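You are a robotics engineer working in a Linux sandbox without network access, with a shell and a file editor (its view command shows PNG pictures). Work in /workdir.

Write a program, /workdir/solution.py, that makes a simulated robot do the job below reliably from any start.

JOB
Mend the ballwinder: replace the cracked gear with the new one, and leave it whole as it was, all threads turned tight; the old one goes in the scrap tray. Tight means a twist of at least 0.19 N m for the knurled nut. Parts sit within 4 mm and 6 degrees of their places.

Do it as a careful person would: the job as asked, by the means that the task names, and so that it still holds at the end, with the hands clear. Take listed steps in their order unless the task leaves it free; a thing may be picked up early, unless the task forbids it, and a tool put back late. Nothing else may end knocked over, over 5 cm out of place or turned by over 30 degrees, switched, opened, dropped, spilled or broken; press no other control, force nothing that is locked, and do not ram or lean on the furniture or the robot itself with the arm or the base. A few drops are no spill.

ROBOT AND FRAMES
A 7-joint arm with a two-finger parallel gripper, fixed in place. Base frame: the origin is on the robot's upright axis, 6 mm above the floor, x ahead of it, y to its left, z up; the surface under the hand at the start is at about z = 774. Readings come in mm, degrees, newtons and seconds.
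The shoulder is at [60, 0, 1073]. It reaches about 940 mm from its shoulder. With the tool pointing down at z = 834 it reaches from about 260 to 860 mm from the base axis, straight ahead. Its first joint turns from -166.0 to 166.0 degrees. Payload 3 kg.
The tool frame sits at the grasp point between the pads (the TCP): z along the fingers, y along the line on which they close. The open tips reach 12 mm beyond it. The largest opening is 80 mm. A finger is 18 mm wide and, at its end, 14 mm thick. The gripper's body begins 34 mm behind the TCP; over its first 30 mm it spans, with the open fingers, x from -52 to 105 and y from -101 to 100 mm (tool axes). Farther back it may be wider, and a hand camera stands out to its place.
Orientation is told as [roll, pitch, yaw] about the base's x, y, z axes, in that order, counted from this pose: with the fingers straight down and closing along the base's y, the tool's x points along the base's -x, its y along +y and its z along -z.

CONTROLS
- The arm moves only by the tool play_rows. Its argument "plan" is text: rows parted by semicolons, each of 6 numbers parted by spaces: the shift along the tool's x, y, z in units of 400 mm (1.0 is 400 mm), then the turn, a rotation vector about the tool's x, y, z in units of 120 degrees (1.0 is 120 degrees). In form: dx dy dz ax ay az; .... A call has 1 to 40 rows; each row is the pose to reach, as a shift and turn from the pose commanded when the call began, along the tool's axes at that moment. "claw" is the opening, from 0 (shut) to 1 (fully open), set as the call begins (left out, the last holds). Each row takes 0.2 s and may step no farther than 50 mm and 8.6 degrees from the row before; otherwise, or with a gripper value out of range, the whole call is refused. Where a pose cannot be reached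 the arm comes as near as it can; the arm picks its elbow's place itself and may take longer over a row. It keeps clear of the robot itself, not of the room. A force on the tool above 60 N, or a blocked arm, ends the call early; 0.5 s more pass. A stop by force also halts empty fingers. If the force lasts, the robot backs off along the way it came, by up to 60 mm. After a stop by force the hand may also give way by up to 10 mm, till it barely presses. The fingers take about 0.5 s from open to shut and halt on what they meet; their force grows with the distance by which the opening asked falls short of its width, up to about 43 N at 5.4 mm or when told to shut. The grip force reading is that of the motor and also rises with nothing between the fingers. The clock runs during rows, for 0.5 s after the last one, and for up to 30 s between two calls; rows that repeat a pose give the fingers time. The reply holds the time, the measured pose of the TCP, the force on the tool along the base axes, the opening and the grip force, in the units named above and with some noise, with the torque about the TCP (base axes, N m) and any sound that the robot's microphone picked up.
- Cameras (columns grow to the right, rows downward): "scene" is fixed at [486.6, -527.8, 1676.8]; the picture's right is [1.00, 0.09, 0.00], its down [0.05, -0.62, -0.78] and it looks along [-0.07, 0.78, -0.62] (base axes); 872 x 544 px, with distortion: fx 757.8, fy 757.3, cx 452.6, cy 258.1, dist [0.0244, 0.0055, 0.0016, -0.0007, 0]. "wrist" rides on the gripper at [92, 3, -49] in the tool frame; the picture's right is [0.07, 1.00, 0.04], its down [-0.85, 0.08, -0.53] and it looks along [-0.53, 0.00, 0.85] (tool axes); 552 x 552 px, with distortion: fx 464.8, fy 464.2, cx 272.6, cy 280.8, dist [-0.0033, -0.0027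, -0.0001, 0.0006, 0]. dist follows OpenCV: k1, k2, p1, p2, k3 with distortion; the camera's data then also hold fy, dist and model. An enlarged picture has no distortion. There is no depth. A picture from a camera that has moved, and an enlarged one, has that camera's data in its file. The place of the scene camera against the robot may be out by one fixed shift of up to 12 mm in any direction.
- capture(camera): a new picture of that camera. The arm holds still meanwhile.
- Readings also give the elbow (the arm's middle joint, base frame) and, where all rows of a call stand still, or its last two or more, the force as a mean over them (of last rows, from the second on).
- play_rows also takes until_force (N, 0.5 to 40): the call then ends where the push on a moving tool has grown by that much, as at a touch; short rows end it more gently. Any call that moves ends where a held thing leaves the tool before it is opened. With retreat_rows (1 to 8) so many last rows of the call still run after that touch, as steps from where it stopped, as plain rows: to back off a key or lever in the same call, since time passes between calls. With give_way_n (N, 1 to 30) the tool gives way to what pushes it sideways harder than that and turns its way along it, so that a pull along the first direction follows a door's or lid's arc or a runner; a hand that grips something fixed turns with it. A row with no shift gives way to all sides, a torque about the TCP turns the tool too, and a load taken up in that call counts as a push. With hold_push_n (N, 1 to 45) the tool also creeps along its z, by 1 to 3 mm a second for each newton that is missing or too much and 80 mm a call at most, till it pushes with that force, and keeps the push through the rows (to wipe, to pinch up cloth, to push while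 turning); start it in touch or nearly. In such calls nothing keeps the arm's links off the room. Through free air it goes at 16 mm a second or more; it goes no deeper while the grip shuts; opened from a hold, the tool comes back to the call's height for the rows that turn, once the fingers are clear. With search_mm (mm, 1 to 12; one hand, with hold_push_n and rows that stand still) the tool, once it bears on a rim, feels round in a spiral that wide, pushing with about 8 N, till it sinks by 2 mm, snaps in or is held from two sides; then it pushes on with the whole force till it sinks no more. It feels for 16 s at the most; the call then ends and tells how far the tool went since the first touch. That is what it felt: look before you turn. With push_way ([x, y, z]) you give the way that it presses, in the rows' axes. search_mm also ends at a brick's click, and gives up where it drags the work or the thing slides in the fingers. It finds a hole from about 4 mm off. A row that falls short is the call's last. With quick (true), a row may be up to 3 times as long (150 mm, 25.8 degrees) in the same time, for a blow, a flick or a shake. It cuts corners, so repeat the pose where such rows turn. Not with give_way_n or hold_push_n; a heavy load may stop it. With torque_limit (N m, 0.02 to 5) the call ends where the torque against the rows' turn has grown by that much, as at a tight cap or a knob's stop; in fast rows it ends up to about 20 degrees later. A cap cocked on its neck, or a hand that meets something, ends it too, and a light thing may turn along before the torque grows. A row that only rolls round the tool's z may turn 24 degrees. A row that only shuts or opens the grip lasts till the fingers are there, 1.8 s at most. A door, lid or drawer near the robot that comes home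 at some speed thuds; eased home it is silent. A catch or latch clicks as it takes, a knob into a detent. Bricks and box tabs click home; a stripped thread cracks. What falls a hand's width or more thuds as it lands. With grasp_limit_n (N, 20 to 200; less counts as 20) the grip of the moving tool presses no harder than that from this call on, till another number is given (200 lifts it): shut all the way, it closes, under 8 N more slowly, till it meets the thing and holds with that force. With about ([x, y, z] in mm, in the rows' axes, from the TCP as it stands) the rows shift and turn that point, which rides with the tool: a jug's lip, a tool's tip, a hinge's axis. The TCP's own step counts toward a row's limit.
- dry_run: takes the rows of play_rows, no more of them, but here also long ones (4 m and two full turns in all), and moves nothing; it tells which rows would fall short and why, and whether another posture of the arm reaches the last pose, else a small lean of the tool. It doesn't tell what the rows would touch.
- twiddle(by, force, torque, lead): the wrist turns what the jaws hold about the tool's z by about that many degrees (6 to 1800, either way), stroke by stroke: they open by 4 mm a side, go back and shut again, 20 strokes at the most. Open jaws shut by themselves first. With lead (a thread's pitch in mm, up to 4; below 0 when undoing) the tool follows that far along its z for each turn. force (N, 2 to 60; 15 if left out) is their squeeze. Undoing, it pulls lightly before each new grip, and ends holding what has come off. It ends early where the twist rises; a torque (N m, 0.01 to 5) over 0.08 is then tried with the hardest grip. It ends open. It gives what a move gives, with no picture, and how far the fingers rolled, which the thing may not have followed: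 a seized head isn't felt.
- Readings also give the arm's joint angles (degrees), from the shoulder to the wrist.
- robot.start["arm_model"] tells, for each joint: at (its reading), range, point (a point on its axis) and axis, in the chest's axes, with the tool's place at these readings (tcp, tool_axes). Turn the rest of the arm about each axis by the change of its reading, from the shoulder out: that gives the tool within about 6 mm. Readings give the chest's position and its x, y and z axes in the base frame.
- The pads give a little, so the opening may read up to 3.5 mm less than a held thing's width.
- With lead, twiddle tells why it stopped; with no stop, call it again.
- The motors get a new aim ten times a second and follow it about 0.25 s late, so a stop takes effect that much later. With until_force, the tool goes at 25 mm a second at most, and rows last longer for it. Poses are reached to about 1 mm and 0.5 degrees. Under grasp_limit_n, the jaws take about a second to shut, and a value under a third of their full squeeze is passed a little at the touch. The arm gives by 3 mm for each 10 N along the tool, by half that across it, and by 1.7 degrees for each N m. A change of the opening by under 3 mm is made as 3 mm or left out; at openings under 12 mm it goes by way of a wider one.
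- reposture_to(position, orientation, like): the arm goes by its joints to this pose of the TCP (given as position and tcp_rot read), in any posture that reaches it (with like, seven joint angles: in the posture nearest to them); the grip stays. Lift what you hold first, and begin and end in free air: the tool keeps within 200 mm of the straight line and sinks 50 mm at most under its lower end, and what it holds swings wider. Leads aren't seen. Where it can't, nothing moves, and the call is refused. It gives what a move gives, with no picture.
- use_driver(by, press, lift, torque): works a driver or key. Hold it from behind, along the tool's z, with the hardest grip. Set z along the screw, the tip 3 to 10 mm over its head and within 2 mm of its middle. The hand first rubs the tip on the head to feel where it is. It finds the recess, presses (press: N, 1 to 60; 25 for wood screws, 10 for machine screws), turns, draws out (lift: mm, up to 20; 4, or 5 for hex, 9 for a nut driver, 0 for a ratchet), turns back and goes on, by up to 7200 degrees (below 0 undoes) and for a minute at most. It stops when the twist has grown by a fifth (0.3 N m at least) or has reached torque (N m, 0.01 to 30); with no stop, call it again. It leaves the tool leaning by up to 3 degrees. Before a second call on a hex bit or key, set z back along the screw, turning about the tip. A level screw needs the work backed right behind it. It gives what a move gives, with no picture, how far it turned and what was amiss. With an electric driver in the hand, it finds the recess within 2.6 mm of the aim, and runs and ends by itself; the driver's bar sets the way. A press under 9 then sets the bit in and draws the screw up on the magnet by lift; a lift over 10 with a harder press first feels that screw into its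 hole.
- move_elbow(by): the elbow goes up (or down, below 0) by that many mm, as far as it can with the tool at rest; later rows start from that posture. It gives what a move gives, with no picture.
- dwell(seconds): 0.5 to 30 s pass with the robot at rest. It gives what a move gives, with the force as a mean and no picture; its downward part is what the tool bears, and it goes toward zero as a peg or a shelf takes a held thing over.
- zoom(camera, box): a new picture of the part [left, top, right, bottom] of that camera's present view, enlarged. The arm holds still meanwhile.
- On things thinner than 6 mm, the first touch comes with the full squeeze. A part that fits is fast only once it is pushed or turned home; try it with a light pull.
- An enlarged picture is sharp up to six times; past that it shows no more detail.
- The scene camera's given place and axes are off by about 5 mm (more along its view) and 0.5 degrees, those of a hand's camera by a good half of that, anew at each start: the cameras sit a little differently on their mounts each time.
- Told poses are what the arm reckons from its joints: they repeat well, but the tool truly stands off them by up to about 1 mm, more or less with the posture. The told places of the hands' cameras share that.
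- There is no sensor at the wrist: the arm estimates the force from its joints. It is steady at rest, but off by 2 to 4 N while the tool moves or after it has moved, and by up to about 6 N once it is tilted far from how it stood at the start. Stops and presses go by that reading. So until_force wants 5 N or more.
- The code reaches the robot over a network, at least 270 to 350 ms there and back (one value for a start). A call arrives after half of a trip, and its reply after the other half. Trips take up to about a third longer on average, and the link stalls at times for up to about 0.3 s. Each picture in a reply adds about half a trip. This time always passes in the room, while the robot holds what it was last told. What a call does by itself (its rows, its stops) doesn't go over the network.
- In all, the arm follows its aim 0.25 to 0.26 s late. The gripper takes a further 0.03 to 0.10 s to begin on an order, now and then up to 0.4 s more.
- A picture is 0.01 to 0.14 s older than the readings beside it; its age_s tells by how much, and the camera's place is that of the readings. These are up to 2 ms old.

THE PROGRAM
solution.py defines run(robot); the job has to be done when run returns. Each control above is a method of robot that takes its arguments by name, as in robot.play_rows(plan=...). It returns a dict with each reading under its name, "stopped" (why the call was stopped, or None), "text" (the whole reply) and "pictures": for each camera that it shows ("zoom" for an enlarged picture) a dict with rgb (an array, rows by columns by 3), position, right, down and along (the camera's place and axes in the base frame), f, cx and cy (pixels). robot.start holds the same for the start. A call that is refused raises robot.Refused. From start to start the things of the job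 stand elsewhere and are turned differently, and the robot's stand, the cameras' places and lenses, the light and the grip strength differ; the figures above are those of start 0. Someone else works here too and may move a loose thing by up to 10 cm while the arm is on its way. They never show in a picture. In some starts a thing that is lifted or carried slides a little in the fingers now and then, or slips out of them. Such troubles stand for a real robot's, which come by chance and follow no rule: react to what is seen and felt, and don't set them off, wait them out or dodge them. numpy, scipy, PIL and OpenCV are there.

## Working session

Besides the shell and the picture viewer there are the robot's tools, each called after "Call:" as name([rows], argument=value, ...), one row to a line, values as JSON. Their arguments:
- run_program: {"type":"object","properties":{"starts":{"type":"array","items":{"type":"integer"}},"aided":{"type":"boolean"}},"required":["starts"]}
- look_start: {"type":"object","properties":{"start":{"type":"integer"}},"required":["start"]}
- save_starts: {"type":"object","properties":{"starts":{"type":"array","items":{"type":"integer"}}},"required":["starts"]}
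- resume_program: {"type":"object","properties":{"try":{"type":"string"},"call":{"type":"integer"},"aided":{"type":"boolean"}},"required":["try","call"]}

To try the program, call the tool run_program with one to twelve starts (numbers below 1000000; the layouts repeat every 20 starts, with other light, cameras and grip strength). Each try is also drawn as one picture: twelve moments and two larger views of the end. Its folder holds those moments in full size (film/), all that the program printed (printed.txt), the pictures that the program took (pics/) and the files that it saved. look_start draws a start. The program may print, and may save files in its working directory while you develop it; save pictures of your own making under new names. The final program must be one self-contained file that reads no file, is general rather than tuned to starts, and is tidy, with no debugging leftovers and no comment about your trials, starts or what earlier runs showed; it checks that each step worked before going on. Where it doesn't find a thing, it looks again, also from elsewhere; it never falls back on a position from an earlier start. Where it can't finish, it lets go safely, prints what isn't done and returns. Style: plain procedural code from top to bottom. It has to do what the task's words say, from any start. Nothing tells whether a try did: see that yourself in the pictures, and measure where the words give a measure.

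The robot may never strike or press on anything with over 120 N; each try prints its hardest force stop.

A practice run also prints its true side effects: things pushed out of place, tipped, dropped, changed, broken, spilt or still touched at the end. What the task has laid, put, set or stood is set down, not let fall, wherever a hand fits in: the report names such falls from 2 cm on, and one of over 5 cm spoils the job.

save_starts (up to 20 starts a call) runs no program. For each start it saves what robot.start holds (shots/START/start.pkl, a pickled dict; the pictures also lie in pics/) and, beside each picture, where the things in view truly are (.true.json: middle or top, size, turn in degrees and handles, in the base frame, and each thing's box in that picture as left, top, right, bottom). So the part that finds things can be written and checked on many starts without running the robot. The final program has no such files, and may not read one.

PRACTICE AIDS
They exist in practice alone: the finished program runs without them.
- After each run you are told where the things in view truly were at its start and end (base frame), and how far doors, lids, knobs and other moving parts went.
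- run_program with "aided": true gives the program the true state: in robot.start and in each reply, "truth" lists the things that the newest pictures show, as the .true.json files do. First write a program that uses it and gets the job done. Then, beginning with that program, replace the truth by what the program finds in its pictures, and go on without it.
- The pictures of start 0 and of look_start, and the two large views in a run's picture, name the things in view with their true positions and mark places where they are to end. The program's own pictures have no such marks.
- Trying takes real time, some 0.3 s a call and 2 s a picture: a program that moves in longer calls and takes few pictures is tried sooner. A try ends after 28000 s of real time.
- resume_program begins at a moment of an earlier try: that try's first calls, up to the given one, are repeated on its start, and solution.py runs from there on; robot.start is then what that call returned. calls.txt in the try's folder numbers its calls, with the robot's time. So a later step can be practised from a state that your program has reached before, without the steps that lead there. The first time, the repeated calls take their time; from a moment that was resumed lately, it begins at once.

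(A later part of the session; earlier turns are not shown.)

```bash
cd /workdir && cat src/d_motion.py
```

```text
# ---------------------------------------------------------------- moving the arm

SHOULDER = np.array([60.0, 0.0, 1073.0])
FINGERTIP = 12.0
MOST_LEAN = 60
BLOCKED = 1000.0
# Points on the hand in the tool frame: the underside and the flanks of its body, the camera, and a lug opposite.
HAND = np.vstack([[(x, y, -34) for x in np.linspace(-32, 32, 10) for y in np.linspace(-101, 101, 21)],
                  [(x, y, z) for x in (-32, 32) for y in np.linspace(-101, 101, 15) for z in range(-50, -100, -15)],
                  [(x, y, -38) for x in np.linspace(62, 106, 7) for y in np.linspace(-30, 30, 7)],
                  [(x, y, z) for x in (-53, 106) for y in np.linspace(-30, 30, 7) for z in (-47, -60, -75)]])


class Mishap(Exception):
    """A step did not work out."""


def hand(place, yaw):
    """Fingers down, with the wrist camera looking toward yaw."""
    return frame(place, turn('z', yaw) @ FINGERS_DOWN)


def hand_yaw(pose):
    return np.degrees(np.arctan2(-pose[0, 1], pose[1, 1]))


def bearing(pose):
    return np.degrees(np.arctan2(pose[1, 3] - SHOULDER[1], pose[0, 3] - SHOULDER[0]))


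def wrist_of(pose):
    """The middle of the wrist joint, and the direction in which the hand's axis is set off from it."""
    root = pose @ frame(-207 * UP)
    forearm = turn('z', bearing(root)) @ (0.85, 0, -0.5)
    aside = unit(forearm - pose[:3, 2] * (forearm @ pose[:3, 2]))
    return root[:3, 3] - 88 * aside, aside


def wrist_turn(pose):
    """How far the last joint is from the middle of its range, which spans some 160 degrees either way."""
    x, y, _ = wrist_of(pose)[1] @ pose[:3, :3]
    return wrap(np.degrees(np.arctan2(-y, -x)) - 45)


def overreach(pose):
    return max(0.0, np.linalg.norm(wrist_of(pose)[0] - SHOULDER) - 690)


def way(start, end, stride=40.0, twist=8.0):
    """Poses from start to end, with the wrist turning the way round that its range allows."""
    shift = end[:3, 3] - start[:3, 3]
    spin = wrist_turn(end) - wrist_turn(start) + wrap(bearing(end) - bearing(start))
    spin += wrap(hand_yaw(end) - hand_yaw(start) - spin)
    lean = difference(spun(end, -spin), start)[3:]
    count = int(np.ceil(max(np.linalg.norm(shift) / stride, (abs(spin) + np.linalg.norm(lean)) / twist, 1)))
    return [spun(nudged(start, part * np.r_[shift, lean]), part * spin) for part in np.arange(1, count + 1) / count]


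def plan_of(job, poses):
    """Rows for these poses, as text, and by how many degrees each is turned from the present one."""
    steps = np.linalg.inv(job['aim']) @ np.array(poses)
    spins = Rotation.from_matrix(steps[:, :3, :3]).as_rotvec(degrees=True)
    rows = [' '.join(f'{value:.6f}' for value in row) for row in np.c_[steps[:, :3, 3] / 400, spins / 120]]
    return rows, np.linalg.norm(spins, axis=1)


def play(job, poses, **options):
    """Leads the tool through the poses. Tells whether it was stopped on the way."""
    stopped = False
    while poses and not stopped:
        rows, turns = plan_of(job, poses[:40])
        count = 1 + np.argmax(np.r_[turns[:-1] > 155, True])
        try:
            reading = job['reading'] = job['robot'].play_rows(plan='; '.join(rows[:count]), **options)
        except job['robot'].Refused as refusal:
            raise Mishap(f'a move was refused: {refusal}') from refusal
        stopped = bool(reading['stopped']) or 'out of reach' in reading['text']
        if stopped and "on the row's line" in reading['text']:
            job['aim'] = nearest_on([job['aim']] + poses[:count], tool_pose(reading))
        else:
            job['aim'] = tool_pose(reading) if stopped else poses[count - 1]
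        name, poses = job['held'], poses[count:]
        if name and reading['gripper_width'] < 0.3 * PARTS[name]['width']:
            job['held'], job['where'][name] = None, tool_pose(reading) @ job['grip']
            raise Mishap(f'the {name} slipped out of the fingers')
    return stopped


def trim(job):
    """In free air, draws the pose that is taken to be commanded toward the measured one, so that errors don't add up."""
    job['aim'] = nudged(job['aim'], 0.3 * difference(tool_pose(job['reading']), job['aim']))


def set_jaws(job, gap, force=200):
    play(job, [job['aim']], claw=min(gap / 80, 1.0), grasp_limit_n=force)
    return job['reading']['gripper_width']


def feel(job, goal, force=8, stride=2.0):
    """Goes slowly toward the goal. Tells whether something was in the way."""
    return play(job, way(job['aim'], goal, stride), until_force=force)


def load(job):
    """The downward pull on the tool (N), from the force reading and from how far the arm gives."""
    return ((job['aim'][2, 3] - job['reading']['position'][2]) / 0.3 - job['reading']['wrist_force'][2]) / 2


def comes_free(job, rise, force, stride):
    """Pulls gently upward. Tells whether the gripped part came along by itself; if not, the pull is taken back."""
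    start = job['aim']
    if not all(feel(job, raised(start, rise), force, stride) for _ in range(2)) and load(job) < 4.5:
        return True
    play(job, way(job['aim'], start, 3))
    return False


def lower(job, goal, slow, beyond):
    """Comes straight down on the goal, gently for the last slow mm, and goes on until it touches or is beyond
    mm lower. Gives the height left over the goal."""
    top = raised(goal, job['aim'][2, 3] - goal[2, 3])
    near = raised(goal, min(slow, top[2, 3] - goal[2, 3]))
    play(job, way(job['aim'], top, 5) + way(top, near, 5) + way(near, raised(goal, -beyond), 2), until_force=8)
    return job['aim'][2, 3] - goal[2, 3]


def hand_points(pose, gap):
    fingers = [(x, side * (gap / 2 + share * (17 - z / 4)), z) for x in (-9, 0, 9) for side in (-1, 1)
               for share in (0, 0.5, 1) for z in range(12, -30, -5)]
    return apply(pose, np.vstack([HAND, fingers]))


def above(job, pose):
    """The pose raised until the hand and what it holds pass over the winder."""
    lowest = hand_points(pose, 80)[:, 2].min()
    if job['held']:
        lowest = min(lowest, corners_of(job, job['held'], pose @ job['grip'])[:, 2].min())
    top = corners_of(job, 'winder', job['where']['winder'])[:, 2].max()
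    return raised(pose, max(0.0, top + 18 - lowest))


def best_in_reach(job, choices):
    """Of choices that begin with a cost and a pose of the hand, the cheapest that the arm gets to."""
    for choice in sorted(choices, key=lambda choice: choice[0])[:40]:
        rows, _ = plan_of(job, way(job['aim'], above(job, choice[1]), 100, 20) + [choice[1]])
        if 'every row is in reach' in job['robot'].dry_run(plan='; '.join(rows))['text']:
            return choice
    raise Mishap('the hand cannot get there')


def travel(job, goal, **options):
    """Straight up to a safe height, and through free air to above the goal."""
    corners = [job['aim'], above(job, job['aim']), above(job, goal)]
    poses = [pose for start, end in zip(corners, corners[1:]) if np.abs(difference(end, start)).max() > 0.01
             for pose in way(start, end, 20 if job['held'] else 40)]
    play(job, poses or [job['aim']], **options)
    if job['reading']['stopped']:
        raise Mishap('the arm was stopped on its way')
    trim(job)


def back_off(job):
    """Rises gently out of the work."""
    feel(job, raised(job['aim'], 45 if job['held'] else 30), stride=5)
    travel(job, job['aim'])


def obstacles(job, without=None):
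    """The bodies that the hand has to keep off: the table, the board, walls for what stands round it, the things."""
    x, y = job['board size'] / 2
    room = joined(block(-999, 999, -999, 999, -99, -BOARD_HEIGHT), block(-x, x, -y, y, -BOARD_HEIGHT, 0),
                  block(-999, 999, y + 70, 999, -99, 250),
                  *[block(*side, front, 999, -99, top) for side in ((-999, -x - 70), (x + 70, 999))
                    for front, top in ((-y, 120), (-999, 0))])
    things = [placed(room, job['board']),
              placed(joined(shape_of(job, 'winder', without), YARN_GUIDE), sized(job, job['where']['winder']))]
    things += [placed(bulk_of(job, name), sized(job, pose)) for name, pose in job['where'].items()
               if name not in ('winder', without, *job['fitted'])]
    return joined(*things)['bodies']


def awkwardness(job, bodies, pose, gap):
    """Next to nothing where hand and wrist are a centimetre clear of the bodies, the arm is at ease and nothing has
    gone wrong before; more than BLOCKED where they would touch."""
    arm = np.vstack([apply(pose, np.outer(range(-120, -270, -30), UP)), wrist_of(pose)[0]])
    room = np.c_[clearances(bodies, hand_points(pose, gap)), clearances(bodies, arm) - (50, 50, 55, 55, 55, 85)].min(1)
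    outward = turn('z', bearing(pose))[:, 0] @ pose[:3, 2]
    return (np.sum((10 - room).clip(0) ** 2 + BLOCKED * (1 - room).clip(0)) + 2000 * max(0.0, outward - 0.6)
            + 5 * overreach(pose) + 100 * max(0.0, abs(wrist_turn(pose)) - 152)
            + 150 * sum(np.linalg.norm(np.delete(difference(pose, other), 2)) < 25 for other in job['failed'])
            + 0.02 * abs(wrist_turn(pose) - wrist_turn(job['aim'])))


def opening(job, name):
    return PARTS[name]['width'] * job['scale'] + (10 if name == 'nut' else 16)


def usual_grip(job, name):
    """A part's pose in the tool frame."""
    height = (PARTS[name]['grip'] - FINGERTIP) * job['scale'] + FINGERTIP
    return np.linalg.inv(hand(height * UP, PARTS[name]['across']))


def hand_on(job, name, pose, grip):
    """The handiest pose of the hand that has the part at this pose, or turned so that it is alike."""
    bodies = obstacles(job, name)
    return min((spun(pose, angle) @ np.linalg.inv(grip) for angle in np.arange(0, 360, PARTS[name]['period'])),
               key=lambda tool: awkwardness(job, bodies, tool, opening(job, name)))


def is_handy(job, name):
    """Whether the usual grip gets at a part."""
    if name in job['fitted'] or not stands(job, job['where'][name]):
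        return name in job['fitted']
    tool = hand_on(job, name, raised(job['where'][name], 4), usual_grip(job, name))
    return awkwardness(job, obstacles(job, name), tool, opening(job, name)) < BLOCKED


def righted(job, name, grip):
    """The pose nearest to upright in which a part, held like this, meets level ground before the hand does."""
    poses = [(frame(axes=turn('y', lean) @ FINGERS_DOWN) @ grip, abs(lean)) for lean in range(-MOST_LEAN, MOST_LEAN + 1, 5)]
    for pose, _ in sorted(poses, key=lambda item: tilt_of(item[0]) + item[1] / 10):
        pose = resting(job, name, np.zeros(3), spun(pose, -yaw_of(pose))[:3, :3])
        if hand_points(pose @ np.linalg.inv(grip), 40)[:, 2].min() > 1:
            break
    return pose


def pinches(job, name):
    """Ways to take a part as it lies, each as its cost, the hand's pose and the width held. Those that get it nearest
    to upright cost least."""
    bodies, choices = obstacles(job), []
    for point, roll, yaws, width in PINCHES[name]:
        for yaw, lean, flip in itertools.product(yaws, range(0, 360, 6), (0, 180)):
            axes = turn('yxz', (lean, roll, yaw)) @ turn('z', flip)
            held = frame(np.array(point) * job['scale'] - 7 * axes[:, 2], axes)
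            tool, gap = job['where'][name] @ held, width * job['scale'] + 10
            if tilt_of(tool) < 179 - MOST_LEAN or abs(tool[2, 1]) > 0.5:
                continue
            cost = max(awkwardness(job, bodies, raised(tool, rise), gap) for rise in (0, 10, 25))
            if cost < BLOCKED:
                left = tilt_of(righted(job, name, np.linalg.inv(held)))
                choices.append((cost + 8 * left + 100 * abs(tool[2, 1]) - tilt_of(tool) / 5, tool, gap - 10))
    return choices
```

```bash
cd /workdir && cat src/e_look.py src/g_run.py
```

```text
# ---------------------------------------------------------------- finding things

SURE_FIT, GOOD_FIT, FAIR_FIT = 0.55, 0.5, 0.42
ANY_WAY = (3, 3, 3, 1, 1, 3)


def overview(job, point, yaw, height):
    """A picture of the point, taken with the fingers that high over it."""
    pose = hand(point + height * UP, yaw)
    eye = pose @ job['camera']
    pose[:3, 3] += point - eye[:3, 3] - eye[:3, 2] * (point[2] - eye[2, 3]) / eye[2, 2]
    outward = (pose[:3, 3] - SHOULDER) * [1, 1, 0]
    pose[:3, 3] += unit(outward) * (max(0.0, 300 - np.linalg.norm(outward)) - 1.2 * overreach(pose))
    travel(job, pose, **({} if job['held'] else {'claw': 1.0}))
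    return look(job)


def look(job):
    """A wrist picture. What the hand holds is measured in it, since it may have slid in the fingers."""
    view, name = take_picture(job, 'wrist'), job['held']
    if not name:
        return view
    tool = tool_pose(job['reading'])
    held, shape = tool @ job['grip'], GEAR if 'gear' in name else PARTS[name]['shape']
    spread = (0.05, 0.2, 1, 0.1, 1 if name == 'crank' else 0.1, 1 if 'gear' in name else 0.2)
    fits = [fit(job, [view], shape, raised(held, -slide), spread, tool[:3, :3]) for slide in np.arange(-3, 14, 1.5)]
    quality, pose = max(fits, key=lambda item: item[0] - 0.01 * distance(item[1], held))
    if quality > 0.25 and distance(pose, held) > 1:
        held = pose if name == 'crank' else raised(held, pose[2, 3] - held[2, 3])
        job['grip'] = np.linalg.inv(tool) @ held
    return behind(job, view, shape, held)


def ground_colours(job, views, points):
    """The logarithm of each point's colour, from the picture that has it nearest its middle; NaN if unseen."""
    colours, nearest = np.full(points.shape, np.nan), np.full(points.shape[:2], np.inf)
    for view in views:
        pixels = project(job, view, points)
        away = np.linalg.norm(pixels - view['centre'], axis=2)
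        better = in_sight(job, view, points.reshape(-1, 3)).reshape(away.shape) & (away < nearest)
        colours[better], nearest[better] = np.log(colours_at(view, pixels).clip(0) + 8)[better], away[better]
    return colours


def find_board(job, views, height):
    """Sets the purple board's pose (y away from the robot) and size. Tells whether it was seen."""
    points = square_grid(1100, 5).reshape(441, 441, 3) + height * UP
    red, green, blue = np.moveaxis(ground_colours(job, views, points), 2, 0)
    tint = np.nan_to_num(np.minimum(blue - green, red - green + 0.3), nan=-1)
    broad = cv2.blur(tint.clip(0, 0.3), (71, 71)) * (np.linalg.norm(points[..., :2], axis=2) < 880)
    near = np.linalg.norm(points - points.reshape(-1, 3)[np.argmax(broad)], axis=2) < 550
    purple = near & (tint > max(0.0, np.sort(tint[near])[-1500] - 0.2))
    purple = cv2.morphologyEx(purple.astype(np.uint8), cv2.MORPH_OPEN, np.ones((3, 3)))
    _, labels, stats, _ = cv2.connectedComponentsWithStats(purple)
    patch = (labels > 0) & (stats[labels, cv2.CC_STAT_AREA] > 400)
    if patch.sum() < 1500:
        return False
    middle, sides, yaw = cv2.minAreaRect(points[patch][:, :2].astype(np.float32))
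    board = level((*middle, height), yaw + 90 * (sides[1] > sides[0]))
    job['board'] = spun(board, 180 * (board[:2, 1] @ (board[:2, 3] - SHOULDER[:2]) < 0))
    job['board size'] = np.sort(sides)[::-1] + 5
    return True


def sighting(job, view, pose):
    points, normals = outline(job, view, shape_of(job, 'winder'), pose, 300)
    return view, points, normals, project(job, view, apply(sized(job, pose), points))


def first_sight(job):
    """Finds the board in the scene picture, else by looking round with the wrist, and then the winder on it."""
    start, height = job['aim'], TABLE_HEIGHT + BOARD_HEIGHT
    views = [take_picture(job, 'wrist')]
    job['camera'] = np.linalg.inv(start) @ views[0]['told']
    job['where']['winder'] = frame(height * UP)
    for aside in (0, 5, -35, 35, -70, 70):
        if aside:
            ahead = bearing(start) + aside
            views.append(overview(job, apply(level((60, 0, height), ahead), (600, 0, 0)), ahead, 350))
        if find_board(job, views if aside else [take_picture(job, 'scene')], height):
            view = overview(job, job['board'][:3, 3] + 40 * UP, bearing(job['board']) + aside, 270)
            quality, pose = best_of(found for rise in (-24, -12, 0, 12, 24) for found in match(
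                job, view, shape_of(job, 'winder'), raised(job['board'], rise), 150, 180 if aside else 40, ANY_WAY))
            if quality > GOOD_FIT:
                job['where']['winder'] = level(pose[:3, 3], yaw_of(pose))
                return sighting(job, view, pose)
    raise Mishap('the ballwinder was not found')


def agree(job, sightings):
    """Sets the camera's seat on its bracket and the winder's size and pose so that all sightings agree."""
    winder = job['where']['winder']

    def misfit(values):
        job['mount'], job['scale'] = nudged(np.eye(4), values[:6]), 1 + values[6] / 100
        job['where']['winder'] = spun(frame(values[7:10]) @ winder, values[10])
        errors = [np.sum((project(job, view, apply(sized(job, job['where']['winder']), points)) - pixels) * normals, 1)
                  for view, points, normals, pixels in sightings]
        return np.r_[np.concatenate(errors) / 4, values[:7] / [3, 3, 3, 0.3, 0.3, 0.3, 4]]

    misfit(least_squares(misfit, np.zeros(11), loss='soft_l1').x)


def calibrate(job):
    """Looks at the winder from all round, then touches the spool's top for the true height."""
    sightings = [first_sight(job)]
    for yaw, height, aside in ((-80, 170, 0), (-30, 160, 40), (30, 150, -40), (90, 200, 0), (160, 150, 0)):
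        winder = job['where']['winder']
        view = overview(job, apply(winder, (aside, 0, 40)), bearing(winder) + yaw, height)
        quality, pose = best_of(found for rise in (-14, -7, 0, 7, 14) for found in match(
            job, view, shape_of(job, 'winder'), raised(winder, rise), 36, 2, ANY_WAY))
        if quality > GOOD_FIT:
            sightings.append(sighting(job, view, pose))
            agree(job, sightings)
    if len(sightings) < 5:
        raise Mishap('the ballwinder could not be measured')
    top = on_winder(job, (SPOOL_X, 0, SPOOL_TOP))
    touch = hand(top[:3, 3] + FINGERTIP * UP, yaw_of(top) + 90)
    travel(job, touch, claw=0.0)
    if not feel(job, raised(touch, -12), force=6, stride=1.5):
        raise Mishap('the spool was not felt where it was seen')
    error = job['aim'][2, 3] - touch[2, 3]
    job['where']['winder'] = raised(job['where']['winder'], error)
    job['mount'] = frame(-error * job['camera'][2, :3]) @ job['mount']
    return [view for view, *_ in sightings]


def map_ground(job, views):
    """Notes where something may be set down: on the board, and where the table in front of it is bare."""
    half = job['board size'] / 2
    x, y = np.meshgrid(np.arange(-350, 351, 5.0), np.arange(-half[1] - 155, half[1], 5.0), indexing='ij')
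    beyond = np.maximum(abs(x) - half[0], abs(y) - half[1])
    points = apply(job['board'], np.stack([x, y, -BOARD_HEIGHT * (beyond > 0)], 2))
    colours = ground_colours(job, views, points)
    unlike = colours - np.nanmedian(colours[(beyond > 15) & (abs(x) < 200)], axis=0)
    like_table = (np.ptp(unlike, axis=2) < 0.4) & (abs(unlike.mean(2)) < 0.8)
    job['ground'] = points, (beyond < -15) | (beyond > 15) & like_table


def free_places(job, name):
    """Places for a part, clear of the other things and of where something has gone wrong, each with a cost."""
    points, bare = job['ground']
    along, length, depth = PARTS[name]['berth']
    free = bare & (clearances(obstacles(job, name)[2:], points + 8 * UP).min(0) > 10)
    for pose in job['failed']:
        free &= np.linalg.norm(points[..., :2] - pose[:2, 3], axis=2) > 15
    share = cv2.blur(free * 1.0, (depth // 5 + 1, length // 5 + 1), borderType=cv2.BORDER_CONSTANT)
    astray = apply(np.linalg.inv(job['board']), points) - (along, -job['board size'][1] / 2 - 80, -BOARD_HEIGHT)
    costs, places = np.linalg.norm(astray * (0.3, 1, 5), axis=2) + 1500 * (1 - share), []
    for _ in range(25):
        best = np.unravel_index(np.argmin(costs), costs.shape)
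        places.append((costs[best], level(points[best], yaw_of(job['board']))))
        costs[np.linalg.norm(points - points[best], axis=2) < 35] = np.inf
    return places


def unhidden(job, views, name):
    """The pictures, without what the board and the winder hide of this thing."""
    if name == 'winder':
        return views
    x, y = job['board size'] / 2 / job['scale'] - 3
    views = [behind(job, view, block(-x, x, -y, y, -BOARD_HEIGHT, -3), job['board']) for view in views]
    return [behind(job, view, shape_of(job, 'winder', name), job['where']['winder']) for view in views]


def likely_shapes(job, name):
    doubt = name == 'winder' and job['astray'] in job['fitted']
    return [shape_of(job, name)] + [shape_of(job, name, job['astray'])] * doubt


def with_teeth(job, views, name, quality, pose):
    """A gear's fit, checked and turned by its teeth. The other gear does not count."""
    if 'gear' not in name:
        return quality, pose
    other = job['where'].get('old gear' if name == 'new gear' else 'new gear', np.eye(4))
    wave = max((tooth_wave(job, view, pose, 23.3, 20) for view in views), key=abs)
    return (quality * min(1.0, abs(wave) / 0.06) * (distance(pose, other) > 15),
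            pose @ level((0, 0, 0), np.degrees(np.angle(-wave)) / 20))


def sight(job, view, name):
    """How well the picture shows a thing about where it was last known, and its pose."""
    view, = unhidden(job, [view], name)
    return best_of(with_teeth(job, [view], name, *found) for shape in likely_shapes(job, name)
                   for found in match(job, view, shape, job['where'][name], 12, 0 if is_round(name) else 4))


def attitudes(name, fallen):
    """The ways in which a thing may stand or, if it has fallen, lie."""
    if name == 'tray':
        return [turn('z', yaw) * [size, size, 1] for yaw in range(0, 90, 10) for size in np.arange(0.88, 1.24, 0.02)]
    if is_round(name):
        return [turn('xz', (roll, yaw)) for roll in range(0, 181 if fallen else 1, 15)
                for yaw in np.linspace(0, 360, 1 + int(24 * np.sin(np.radians(roll))), endpoint=False)]
    rolls = (0, -20, 20) if name == 'cover' else (0, -25, 25, -60, 60, -90, 90, -115, 115, -155, 155, 180)
    leans = [(roll, pitch) for roll in rolls for pitch in (0, -20, 20)] if fallen else [(0, 0)]
    return [turn('xyz', (*lean, yaw)) for lean in leans for yaw in range(-84, 276 if name == 'crank' else 90, 12)]


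def scan(job, views, name, spot, fallen):
    """How well pictures from several sides show a thing within some 150 mm of the spot, and its pose."""
    views, bodies, found = unhidden(job, views, name), obstacles(job, name), []
    heading = turn('z', yaw_of(job['where'][name]))
    for shape in likely_shapes(job, name):
        step = max(2.5, np.ptp(shape['start'], axis=0).max() / 18)
        pyramid = [[shrunk(view, (2.5 / step) ** power) for view in views] for power in (1, 0.5, 0)]
        heights = (-BOARD_HEIGHT, 0, 13, 23, 32, 41, 53, 66)[:8 if fallen else 2]
        shifts = np.vstack([square_grid(50, step) + height * UP for height in heights])
        poses = [resting(job, name, spot, heading @ axes) for axes in attitudes(name, fallen)]
        poses = [frame(tile) @ pose for tile in square_grid(100, 100) for pose in poses]
        for pose in search(job, pyramid[0], shape, poses, shifts, 30 if fallen or name == 'tray' else 8):
            for pictures in pyramid:
                quality, pose = fit(job, pictures, shape, pose, [3, 3, 3] + [4 * (name in PARTS)] * 2 + [4])
            quality *= min(1, 2 * share_in_sight(job, views, shape, pose))
            if name == 'nut':
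                quality *= min(1, 1.5 * black_share(job, views, apply(pose, circle(7, 11))))
            if name in PARTS:
                quality -= 0.02 * np.clip(abs(clearances(bodies, corners_of(job, name, pose)).min()) - 2, 0, 8)
            found.append(with_teeth(job, views, name, quality, pose))
    return best_of(found)


def seek(job, name):
    """Searches for a thing round where it was last known, and then farther off."""
    last = job['where'][name]
    for x, y in ((0, 0), (0, -130), (200, -40), (-200, -40), (0, 100), (400, -40), (-400, -40)):
        spot = apply(np.linalg.inv(job['board']), last[:3, 3]) + (x, y, 0)
        spot = apply(job['board'], np.clip(spot, (-330, -200, 0), (330, 60, 0)))
        views = [overview(job, spot, bearing(frame(spot)) + yaw, 220) for yaw in (-85, -5, 75, 155)]
        quality, pose = best_of(scan(job, views, name, spot, fallen) for fallen in {False, name in PARTS})
        if quality > (SURE_FIT if name in PARTS else FAIR_FIT):
            job['where'][name] = level(pose[:3, 3], yaw_of(pose)) if name in PARTS and stands(job, pose) else pose
            return
    raise Mishap(f'the {name} was not found')


def approach(job, name, hand_pose, **options):
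    """Hovers over the hand's pose at a thing, once that thing is seen to be in place. Gives the view from there."""
    for _ in range(6):
        before = job['where'][name]
        travel(job, hand_pose(), **options)
        view = look(job)
        quality, pose = sight(job, view, name)
        if quality > GOOD_FIT or (quality > FAIR_FIT and distance(before, pose) < 2):
            job['where'][name] = pose
            if distance(before, pose) < 8:
                return view
        else:
            seek(job, name)
            if not stands(job, job['where'][name]):
                raise Mishap(f'the {name} has fallen over')
            if distance(before, job['where'][name]) < 3:
                travel(job, hand_pose(), **options)
                return view
    raise Mishap(f'the {name} could not be made out')


def pose_on_pin(job, view, name):
    """How well a part is seen on its pin, its height over its seat, and its pose. Without the nut, the crank droops."""
    seat, facts, views = seat_of(job, name), PARTS[name], unhidden(job, [view], name)
    spread = (0.5, 0.3, 0.5, 0.5, 2, 2) if name == 'crank' else (0.3, 0.3, 1, 0.3, 0.3, 0.3)
    fits = [fit(job, views, facts['shape'], raised(seat, rise) @ drooping(droop), spread, seat[:3, :3])
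            for rise in range(0, facts['pin'], 2) for droop in range(0, 17 if name == 'crank' else 1, 4)]
    quality, pose = max(fits, key=lambda item: item[0] - 0.005 * distance(item[1], seat))
    return quality, pose[2, 3] - seat[2, 3] - 0.2 * tilt_of(pose), pose


def locate(job, name):
    """Finds out where a part has come to rest after leaving the fingers."""
    last = job['where'][name]
    if name in job['fitted'] or np.linalg.norm(difference(last, seat_of(job, name))[:2]) < 40:
        job['fitted'][name] = 0.0
        for yaw in hand_yaw(job['aim']), bearing(last) + 10, bearing(last) + 130:
            view = approach(job, 'winder', lambda: hand(seat_of(job, name)[:3, 3], yaw), claw=1.0)
            quality, rise, _ = pose_on_pin(job, view, name)
            if quality > SURE_FIT:
                job['fitted'][name], job['astray'] = rise if rise > SEATED else 0.0, None
                return
        del job['fitted'][name]
    if stands(job, last):
        job['where'][name] = level(last[:3, 3], yaw_of(last))
        approach(job, name, lambda: hand_on(job, name, job['where'][name], usual_grip(job, name)), claw=1.0)
    else:
        seek(job, name)
    job['astray'] = None


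def survey(job):
    views = calibrate(job)
    job['board'][2, 3] = job['where']['winder'][2, 3]
    ends = [overview(job, apply(job['board'], (x, -90, 0)), yaw_of(job['board']) + 90, 360) for x in (-160, 160)]
    find_board(job, views + ends, job['board'][2, 3])
    map_ground(job, [behind(job, view, shape_of(job, 'winder'), job['where']['winder']) for view in ends])
    for name, x in (('new gear', 200), ('tray', -200)):
        job['where'][name] = job['board'] @ frame((x, 0, 0))
        seek(job, name)


# ---------------------------------------------------------------- the job

def is_parked(job, name):
    on_table = name not in job['fitted'] and job['where'][name][2, 3] < job['board'][2, 3] - BOARD_HEIGHT / 2
    return on_table and is_handy(job, name)


def is_scrapped(job, name):
    if name in job['fitted'] or distance(job['where'][name], job['where']['tray']) > 40:
        return False
    approach(job, 'tray', lambda: hand(job['where']['tray'][:3, 3], hand_yaw(job['aim'])))
    return distance(job['where'][name], job['where']['tray']) < 20


def is_seated(job, name):
    return job['fitted'].get(name) == 0 and (name != 'nut' or job['tight'])


ATTEMPTS = 12
STEPS = ([(park, is_parked, name) for name in ('spool', 'nut', 'crank', 'cover')] + [(scrap, is_scrapped, 'old gear')]
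         + [(mount, is_seated, name) for name in ('new gear', 'cover', 'spool', 'crank')]
         + [(fasten, is_seated, 'nut')])


def carry_out(job, action, is_done, name):
    """Repeats a step until it is seen to be done. Tells whether it is. A part that has fallen over, or that is still
    in the fingers after a mishap, is first stood on the table."""
    in_the_work = False
    for _ in range(ATTEMPTS):
        try:
            if in_the_work:
                if not job['held']:
                    set_jaws(job, max(opening(job, name), job['reading']['gripper_width'] + 6))
                back_off(job)
            if job['astray'] and not job['held']:
                locate(job, name)
            if not job['held'] and is_done(job, name):
                return True
            (action if not job['held'] and is_handy(job, name) else park)(job, name)
            in_the_work = False
        except Mishap as mishap:
            print(f'Trouble: {mishap}.')
            job['failed'].append(job['aim'])
            in_the_work = True
    return False


def run(robot):
    job = {'robot': robot, 'reading': robot.start, 'aim': tool_pose(robot.start),
           'mount': np.eye(4),  # how the wrist camera sits off its told pose
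           'scale': 1.0,
           'where': {},  # the poses of the winder, the tray and the loose parts
           'fitted': dict.fromkeys(('old gear', 'cover', 'spool', 'crank', 'nut'), 0.0),  # heights over their seats
           'astray': None,  # the part that was last handled, until it is seen at rest
           'failed': [],  # the hand's poses at mishaps
           'held': None, 'tight': False}
    steps = list(STEPS)
    try:
        survey(job)
        while steps and carry_out(job, *steps[0]):
            steps.pop(0)
        if job['held']:
            carry_out(job, park, is_parked, job['held'])
        travel(job, raised(job['aim'], 100))
    except Mishap as mishap:
        print(f'Trouble: {mishap}.')
    if steps:
        print('Not done:', ', '.join(f'{action.__name__} the {name}' for action, _, name in steps) + '.')
    else:
        print('The ballwinder is mended and the cracked gear is in the scrap tray.')
```

```bash
cd /workdir && cat src/f_handle.py src/z_dev.py
```

```text
# ---------------------------------------------------------------- the nut

MOST_TURNS = 12
SNUG, TIGHT = 0.12, 0.19  # N m


def rolls(pose, degrees, twist=23.9):
    count = int(np.ceil(abs(degrees) / twist))
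    return [pose] + [spun(pose, degrees * (step + 1) / count) for step in range(count)]


def unscrew(job):
    """Turns the gripped nut off in strokes, pulling lightly, and ends holding it."""
    start, stroke = job['aim'], 165
    play(job, [raised(start, -3)] + rolls(raised(start, -3), 40, 8))
    loosened = 40
    for _ in range(MOST_TURNS * 360 // stroke):
        start = raised(start, stroke / 360 * THREAD_LEAD)
        end = spun(start, stroke)
        play(job, [job['aim']] * 3 + rolls(raised(spun(start, loosened), 1), stroke - loosened)
             + [raised(end, 2)] * 2, claw=0.0)
        if job['reading']['gripper_width'] < 0.7 * PARTS['nut']['width']:
            raise Mishap('the fingers lost the nut')
        if load(job) < 3 and comes_free(job, 6, force=5, stride=0.8):
            return
        play(job, way(job['aim'], end) + [end] + rolls(end, -stroke), claw=opening(job, 'nut') / 80)
        trim(job)
        loosened = 0
    raise Mishap('the nut does not come off')


def nut_swing(job):
    """The hand's first yaw for a stroke on the nut and the stroke's length, keeping it clear of the spool."""
    seat = seat_of(job, 'nut')
    first = yaw_of(seat) + 48
    return first, float(np.clip(wrist_turn(hand(seat[:3, 3], first)) + 155, 35, 94))


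def start_nut(job):
    """Gives the nut its first stroke and tries it with a light pull."""
    first, swing = nut_swing(job)
    rest, stroke = job['aim'], wrap(first - swing - hand_yaw(job['aim']))
    play(job, rolls(raised(rest, -1.7), stroke, 12) + [spun(rest, stroke)] * 2, torque_limit=0.25)
    if comes_free(job, 6, force=5, stride=0.6):
        raise Mishap('the nut has not caught the thread')


def screw_on(job):
    """Runs the nut down with a light grip, then tightens it in small steps with a hard one. The torque reading
    drifts as the arm moves, so the twist is taken as what it drops by when the fingers let go. The nut counts as
    tight when several such twists together exceed what is asked by more than their error."""
    first, swing = nut_swing(job)
    start = hand((on_pin(job, 'nut') @ np.linalg.inv(usual_grip(job, 'nut')))[:3, 3], first)
    travel(job, start, claw=opening(job, 'nut') / 80)
    if lower(job, start, 10, 0) > 3:
        raise Mishap('the fingers were held up over the nut')
    twists, surplus, turned, used = [0.0], 0.0, 0.0, 0.0
    while turned < MOST_TURNS * 360 and sum(twist > SNUG for twist in twists[-16:]) < 12:
        snug = max(twists[-3:]) > SNUG
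        back = used if not snug else min(used, 45) if used > swing - 5 else 0
        used -= back
        rest = spun(raised(start, -turned / 360 * THREAD_LEAD), -used)
        play(job, rolls(spun(rest, -back), back))
        push, stroke, squeeze, limit = (2.5, 5, 200, 0.8) if snug else (1.7, swing, 20, 0.25)
        stopped = play(job, [rest] * 4 + rolls(raised(rest, -push), -stroke, 12),
                       claw=0.0, grasp_limit_n=squeeze, torque_limit=limit)
        loaded = job['reading']
        set_jaws(job, opening(job, 'nut'))
        if loaded['gripper_width'] < 0.7 * PARTS['nut']['width']:
            raise Mishap('the fingers lost the nut')
        twists.append(limit if stopped else loaded['ft_torque'][2] - job['reading']['ft_torque'][2])
        surplus = max(0.0, surplus + min(twists[-1] - TIGHT, 0.15))
        if surplus > 0.24:
            return
        stroke = wrap(hand_yaw(rest) - hand_yaw(job['aim']))
        turned, used = turned + stroke, used + stroke
    raise Mishap('the nut does not come tight')


# ---------------------------------------------------------------- taking and placing

ASIDES = [(0, 0)] + [(1.4, angle) for angle in range(0, 360, 60)] + [(2.5, angle) for angle in range(30, 360, 60)]


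def grasp(job, name, goal, width):
    job['astray'] = name
    if lower(job, goal, 10, 0) > 3:
        raise Mishap(f'the fingers were held up over the {name}')
    if abs(set_jaws(job, 0) - width) > 3:
        raise Mishap(f'the fingers did not close on the {name}')


def lift(job, name, grip):
    job['held'], job['grip'] = name, grip
    job['fitted'].pop(name, None)
    if not comes_free(job, PARTS[name]['pin'] * job['scale'] + 5, force=8, stride=3):
        job['held'] = None
        raise Mishap(f'the {name} is stuck')


def take(job, name):
    """Takes an upright part in the grip that fits it to the winder."""
    fitted, grip = name in job['fitted'], usual_grip(job, name)

    def hand_pose():
        pose = hand_on(job, name, on_pin(job, name) if fitted else job['where'][name], grip)
        return spun(pose, -90 - wrist_turn(pose)) if fitted and name == 'nut' else pose

    view = approach(job, 'winder' if fitted else name, hand_pose, claw=1.0)
    goal = hand_pose()
    if fitted and name == 'crank':
        pose = pose_on_pin(job, view, name)[2]
        job['crank turn'] = wrap(yaw_of(pose) - yaw_of(job['where']['winder']))
        goal = spun(goal, job['crank turn'])
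        grip = np.linalg.inv(goal) @ pose
    job['where'][name] = goal @ grip
    set_jaws(job, opening(job, name))
    grasp(job, name, goal, PARTS[name]['width'] * job['scale'])
    if fitted and name == 'nut':
        unscrew(job)
    lift(job, name, grip)


def pick_up(job, name):
    """Takes a part that has fallen over or is hard to get at."""
    _, goal, width = best_in_reach(job, pinches(job, name))
    travel(job, goal, claw=(width + 10) / 80)
    grasp(job, name, goal, width)
    lift(job, name, np.linalg.inv(goal) @ job['where'][name])


def let_go(job):
    name, job['held'] = job['held'], None
    job['where'][name] = tool_pose(job['reading']) @ job['grip']
    set_jaws(job, job['reading']['gripper_width'] + 12)
    back_off(job)
    locate(job, name)


def height_over(job, goal, doubt):
    """How far the held part is over the goal. If by more than the doubt, it may only have slid in the fingers."""
    if doubt < (job['aim'] @ job['grip'] - goal)[2, 3] < doubt + 8:
        look(job)
    return (job['aim'] @ job['grip'] - goal)[2, 3]


def set_downs(job, name):
    """Ways to set the held part down as nearly upright as the grip allows, each as its cost and the hand's pose. A part
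    that will fall over again needs room for the hand to come at it from the other side."""
    bodies, attitude, choices = obstacles(job, name), righted(job, name, job['grip']), []
    for price, place in free_places(job, name):
        if any(cost < price for cost, _ in choices):
            break
        for angle in {'cover': [0], 'crank': range(30, 240, 15)}.get(name, range(0, 360, 15)):
            tool = spun(place, angle) @ attitude @ np.linalg.inv(job['grip'])
            again = nudged(tool, np.r_[5 * UP, 85 * unit(np.cross(UP, tool[:3, 2]))])
            cost = awkwardness(job, bodies, raised(tool, 1), job['reading']['gripper_width'] + 12)
            if cost < BLOCKED:
                cost += min(400, awkwardness(job, bodies[1:], again, 60)) if tilt_of(attitude) > 40 else 0
                choices.append((price + cost, tool))
    return choices


def park(job, name):
    if not job['held']:
        (take if is_handy(job, name) else pick_up)(job, name)
    _, goal = best_in_reach(job, set_downs(job, name))
    place = goal @ job['grip']
    travel(job, goal)
    look(job)
    lower(job, place @ np.linalg.inv(job['grip']), 10, 12)
    if abs(height_over(job, place, 6)) > 8:
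        raise Mishap(f'the {name} did not meet the table where it should')
    let_go(job)


def scrap(job, name):
    def floor():
        return level(job['where']['tray'][:3, 3] + 3 * UP, yaw_of(job['where']['tray']))

    take(job, name)
    approach(job, 'tray', lambda: hand_on(job, name, floor(), job['grip']))
    lower(job, hand_on(job, name, floor(), job['grip']), 22, 8)
    if abs(height_over(job, floor(), 6)) > 7:
        raise Mishap('the old gear did not meet the floor of the tray')
    let_go(job)


def slip_on(job, name, seat):
    """Lowers the held part over its pin. Where it is held up, it is twisted under a light push and, if that is no
    help, lifted and tried a little aside."""
    facts, home = PARTS[name], ON_THREAD if name == 'nut' else SEATED
    for radius, angle in ASIDES:
        goal = frame(radius * turn('z', angle)[:, 0]) @ seat @ np.linalg.inv(job['grip'])
        for twist in (0, *facts['twists']):
            if twist:
                pressed = raised(job['aim'], -2)
                play(job, way(pressed, raised(spun(goal, twist), pressed[2, 3] - goal[2, 3]), twist=2))
            lower(job, spun(goal, twist), facts['pin'] + 6, 6)
            height = height_over(job, seat, home)
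            if height < -4.5:
                raise Mishap(f'the {name} met nothing at its seat')
            if height < home:
                return
        feel(job, raised(goal, job['aim'][2, 3] - goal[2, 3] + 3), stride=0.6)
    raise Mishap(f'the {name} does not go onto its seat')


def mount(job, name):
    def hand_pose(yaw=0.0):
        pose = hand_on(job, name, spun(seat_of(job, name), yaw), job['grip'])
        return spun(pose, nut_swing(job)[0] - hand_yaw(pose)) if name == 'nut' else pose

    take(job, name)
    view = approach(job, 'winder', hand_pose)
    yaw = job['crank turn'] if name == 'crank' else 0.0
    if name == 'new gear':
        view = behind(job, view, CASE, job['where']['winder'])
        wave = sum(tooth_wave(job, view, on_winder(job, (x, 0, 15.1)), radius, teeth)
                   for x, radius, teeth in ((CRANK_X, 33, 28), (SPOOL_X, 13.7, 12)))
        yaw = -np.degrees(np.angle(wave)) / 20
    goal = hand_pose(yaw)
    slip_on(job, name, goal @ job['grip'])
    if name == 'nut':
        start_nut(job)
    elif name in ('crank', 'cover'):
        play(job, way(job['aim'], spun(job['aim'], wrap(hand_yaw(goal) - yaw - hand_yaw(job['aim']))), twist=4))
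    let_go(job)


def fasten(job, name):
    if job['tight'] or job['fitted'].get(name, np.inf) > ON_THREAD:
        job['tight'] = False
        mount(job, name)
    if job['fitted'].get(name, np.inf) > ON_THREAD:
        raise Mishap('the nut is not on its thread')
    job['astray'] = name
    screw_on(job)
    job['tight'] = True
    back_off(job)


# ---- dev hooks
import pickle as _pk, time as _tm
_D = dict(n=0, truth={})
def _truth(r):
    for t in r.get('truth') or []:
        _D['truth'][t['name']] = t
class _Spy:
    def __init__(s, robot): s.r = robot; s.start = robot.start; s.Refused = robot.Refused
    def capture(s, camera):
        _D['n'] += 1; r = s.r.capture(camera=camera); _truth(r); _D['last'] = r; return r
    def dry_run(s, **kw):
        _D['n'] += 1; r = s.r.dry_run(**kw)
        if 'every row is in reach' not in r['text']: _log('   dry', _D['n'], r['text'][:60].replace('\n', ' '))
        return r
    def play_rows(s, **kw):
        _D['n'] += 1; r = s.r.play_rows(**kw); _truth(r)
        known = ('time','position','tcp_rot','wrist_force','ft_torque','gripper_width','grasp_force','elbow','chest position','chest axes','joint angles',"joints allow a turn about the tool's z of")
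        with open('log.txt', 'a') as f:
            print(_D['n'], 'rows', kw['plan'].count(';') + 1, {k: (round(float(v), 2)) for k, v in kw.items() if k != 'plan'}, 't', r['time'], r['position'], r['tcp_rot'], 'F', r['wrist_force'], 'Tz', r['ft_torque'][2], 'w', r['gripper_width'],
                  [l for l in r['text'].split('\n') if l.split(':')[0] not in known], file=f)
        job = _D.get('job'); b = _D['truth'].get('ballwinder base')
        if b:
            now = np.r_[b['centre'], b['yaw']]
            if np.abs(wrap(now - _D.setdefault('base', now))).max() > 2.5: _log('   BASE', _D['n'], wrap(now - _D['base'])); _D['base'] = now
        if job and job['held'] and r.get('truth'):
            t = [t for t in r['truth'] if t['name'] == _NAMES[job['held']]]
            if t:
                tool = tool_pose(r); v = (GEAR if 'gear' in job['held'] else PARTS[job['held']]['shape'])['start']
                off = apply(np.linalg.inv(tool), t[0]['centre']) - apply(sized(job, job['grip']), (v.min(0) + v.max(0)) / 2)
                dt = t[0]['tilt'] - tilt_of(tool @ job['grip'])
                if np.linalg.norm(off) > 2.2 or abs(dt) > 2.5:
                    _log('   INHAND', _D['n'], off.round(1), 'tilt', t[0]['tilt'], 'yaw', round(wrap(t[0]['yaw'] - yaw_of(tool @ job['grip']))))
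        return r
_NAMES = {'spool': 'winding spool', 'nut': 'knurled nut', 'crank': 'crank', 'cover': 'gear cover', 'old gear': 'cracked gear', 'new gear': 'new gear'}
def _log(*a):
    with open('log.txt', 'a') as f: print(*a, file=f)
_take = take_picture
def take_picture(job, camera):
    view = _take(job, camera); _D['job'] = job
    r = _D['last']; pic = dict(r['pictures'][camera]); pic['rgb'] = cv2.imencode('.png', np.asarray(pic['rgb']))[1]
    _pk.dump(dict(pic=pic, camera=camera, truth=r.get('truth'), job={k: ({a: b for a, b in v.items() if a != 'pictures'} if k == 'reading' else v) for k, v in job.items() if k != 'robot'}), open('p%03d.pkl' % _D['n'], 'wb'))
    _log(_D['n'], 'picture', camera)
    return view
_match = match
def match(job, view, shape, guess, reach, swing, *a, **k):
    m = _match(job, view, shape, guess, reach, swing, *a, **k)
    if reach == 12 and m: _log('   match', round(best_of(m)[0], 2), difference(best_of(m)[1], guess)[[0, 1, 2, 5]].round(1))
    return m
_feel = feel
def feel(job, goal, *a, **k):
    s = _feel(job, goal, *a, **k)
    _log('   feel', s, 'short by', round(job['aim'][2, 3] - goal[2, 3], 1))
    return s
def done(job):
    T = _D['truth']; w = job['where']['winder']
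    if T:
        c = T['gear cover']; b = T['ballwinder base']; B = T.get('purple project board')
        print('scale %.3f true %.3f' % (job['scale'], c['size'][0] / 180), 'err', (w[:3, 3] - [*c['centre'][:2], b['foot_top_z'][0]]).round(1), 'yaw', round(wrap(yaw_of(w) - b['yaw']), 1), 'mount', difference(job['mount'], np.eye(4)).round(1),
          'board', (job['board'][:2, 3] - B['centre'][:2]).round(), round(wrap(yaw_of(job['board']) - B['yaw']), 1), job['board size'].round(), B['size'])
_run = run
def run(robot):
    _run(_Spy(robot))
def _wrap(fname, show=None):
    f = globals()[fname]
    def g(job, *a, **k):
        if not show: _log('>>', fname, *[x for x in a if isinstance(x, str)])
        r = f(job, *a, **k)
        if show: _log('   ' + fname, *[x for x in a if isinstance(x, str)], show(job, r, *a))
        return r
    g.__name__ = fname
    globals()[fname] = g
for _n in ('take', 'park', 'scrap', 'mount', 'seek', 'unscrew', 'screw_on', 'slip_on', 'locate', 'start_nut', 'pick_up'): _wrap(_n)
_survey = survey
def survey(job):
    _survey(job); done(job)
_init = Mishap.__init__
def _mis(s, *a):
    _init(s, *a); _log('!!', *a); print('call', _D['n'], end=' ')
Mishap.__init__ = _mis
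_wrap('height_over', lambda job, r, *a: round(r, 1))
_wrap('lower', lambda job, r, *a: round(r, 1))
_wrap('pose_on_pin', lambda job, r, view, name: (round(r[0], 2), round(r[1], 1), difference(np.linalg.inv(seat_of(job, name)) @ r[2], np.eye(4)).round(1)))
def _err(job, name, pose):
    t = _D['truth'].get(dict(_NAMES, tray='scrap tray').get(name))
    if not t or pose is None: return ''
    v = bulk_of(job, name)['start']
    return 'tilt', round(tilt_of(pose)), t['tilt'], 'err', (apply(sized(job, pose), (v.min(0) + v.max(0)) / 2) - t['centre']).round(1)
_wrap('scan', lambda job, r, views, name, spot, fallen: (fallen, round(r[0], 2), _err(job, name, r[1])))
DROPS = []
_travel = travel
def travel(job, goal, **options):
    import sys
    callers = {f.f_code.co_name for f in (sys._getframe(1), sys._getframe(2))}
    for d in DROPS:
        if job['held'] == d[0] and d[1] in callers:
            DROPS.remove(d)
            _travel(job, job['aim'])
            poses = way(job['aim'], above(job, goal), 20); k = int(d[2] * len(poses))
            _log('   TESTDROP', d)
            if k: play(job, poses[:k])
            play(job, (poses[k:] + poses[-1:] * 3)[:3], claw=1.0)
            set_jaws(job, 0)
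    return _travel(job, goal, **options)
_wrap('load', lambda job, r: round(r, 1))
STEPS = [(globals()[s[0].__name__],) + tuple(s[1:]) for s in STEPS]
np.set_printoptions(suppress=True, linewidth=200, legacy='1.25')
```

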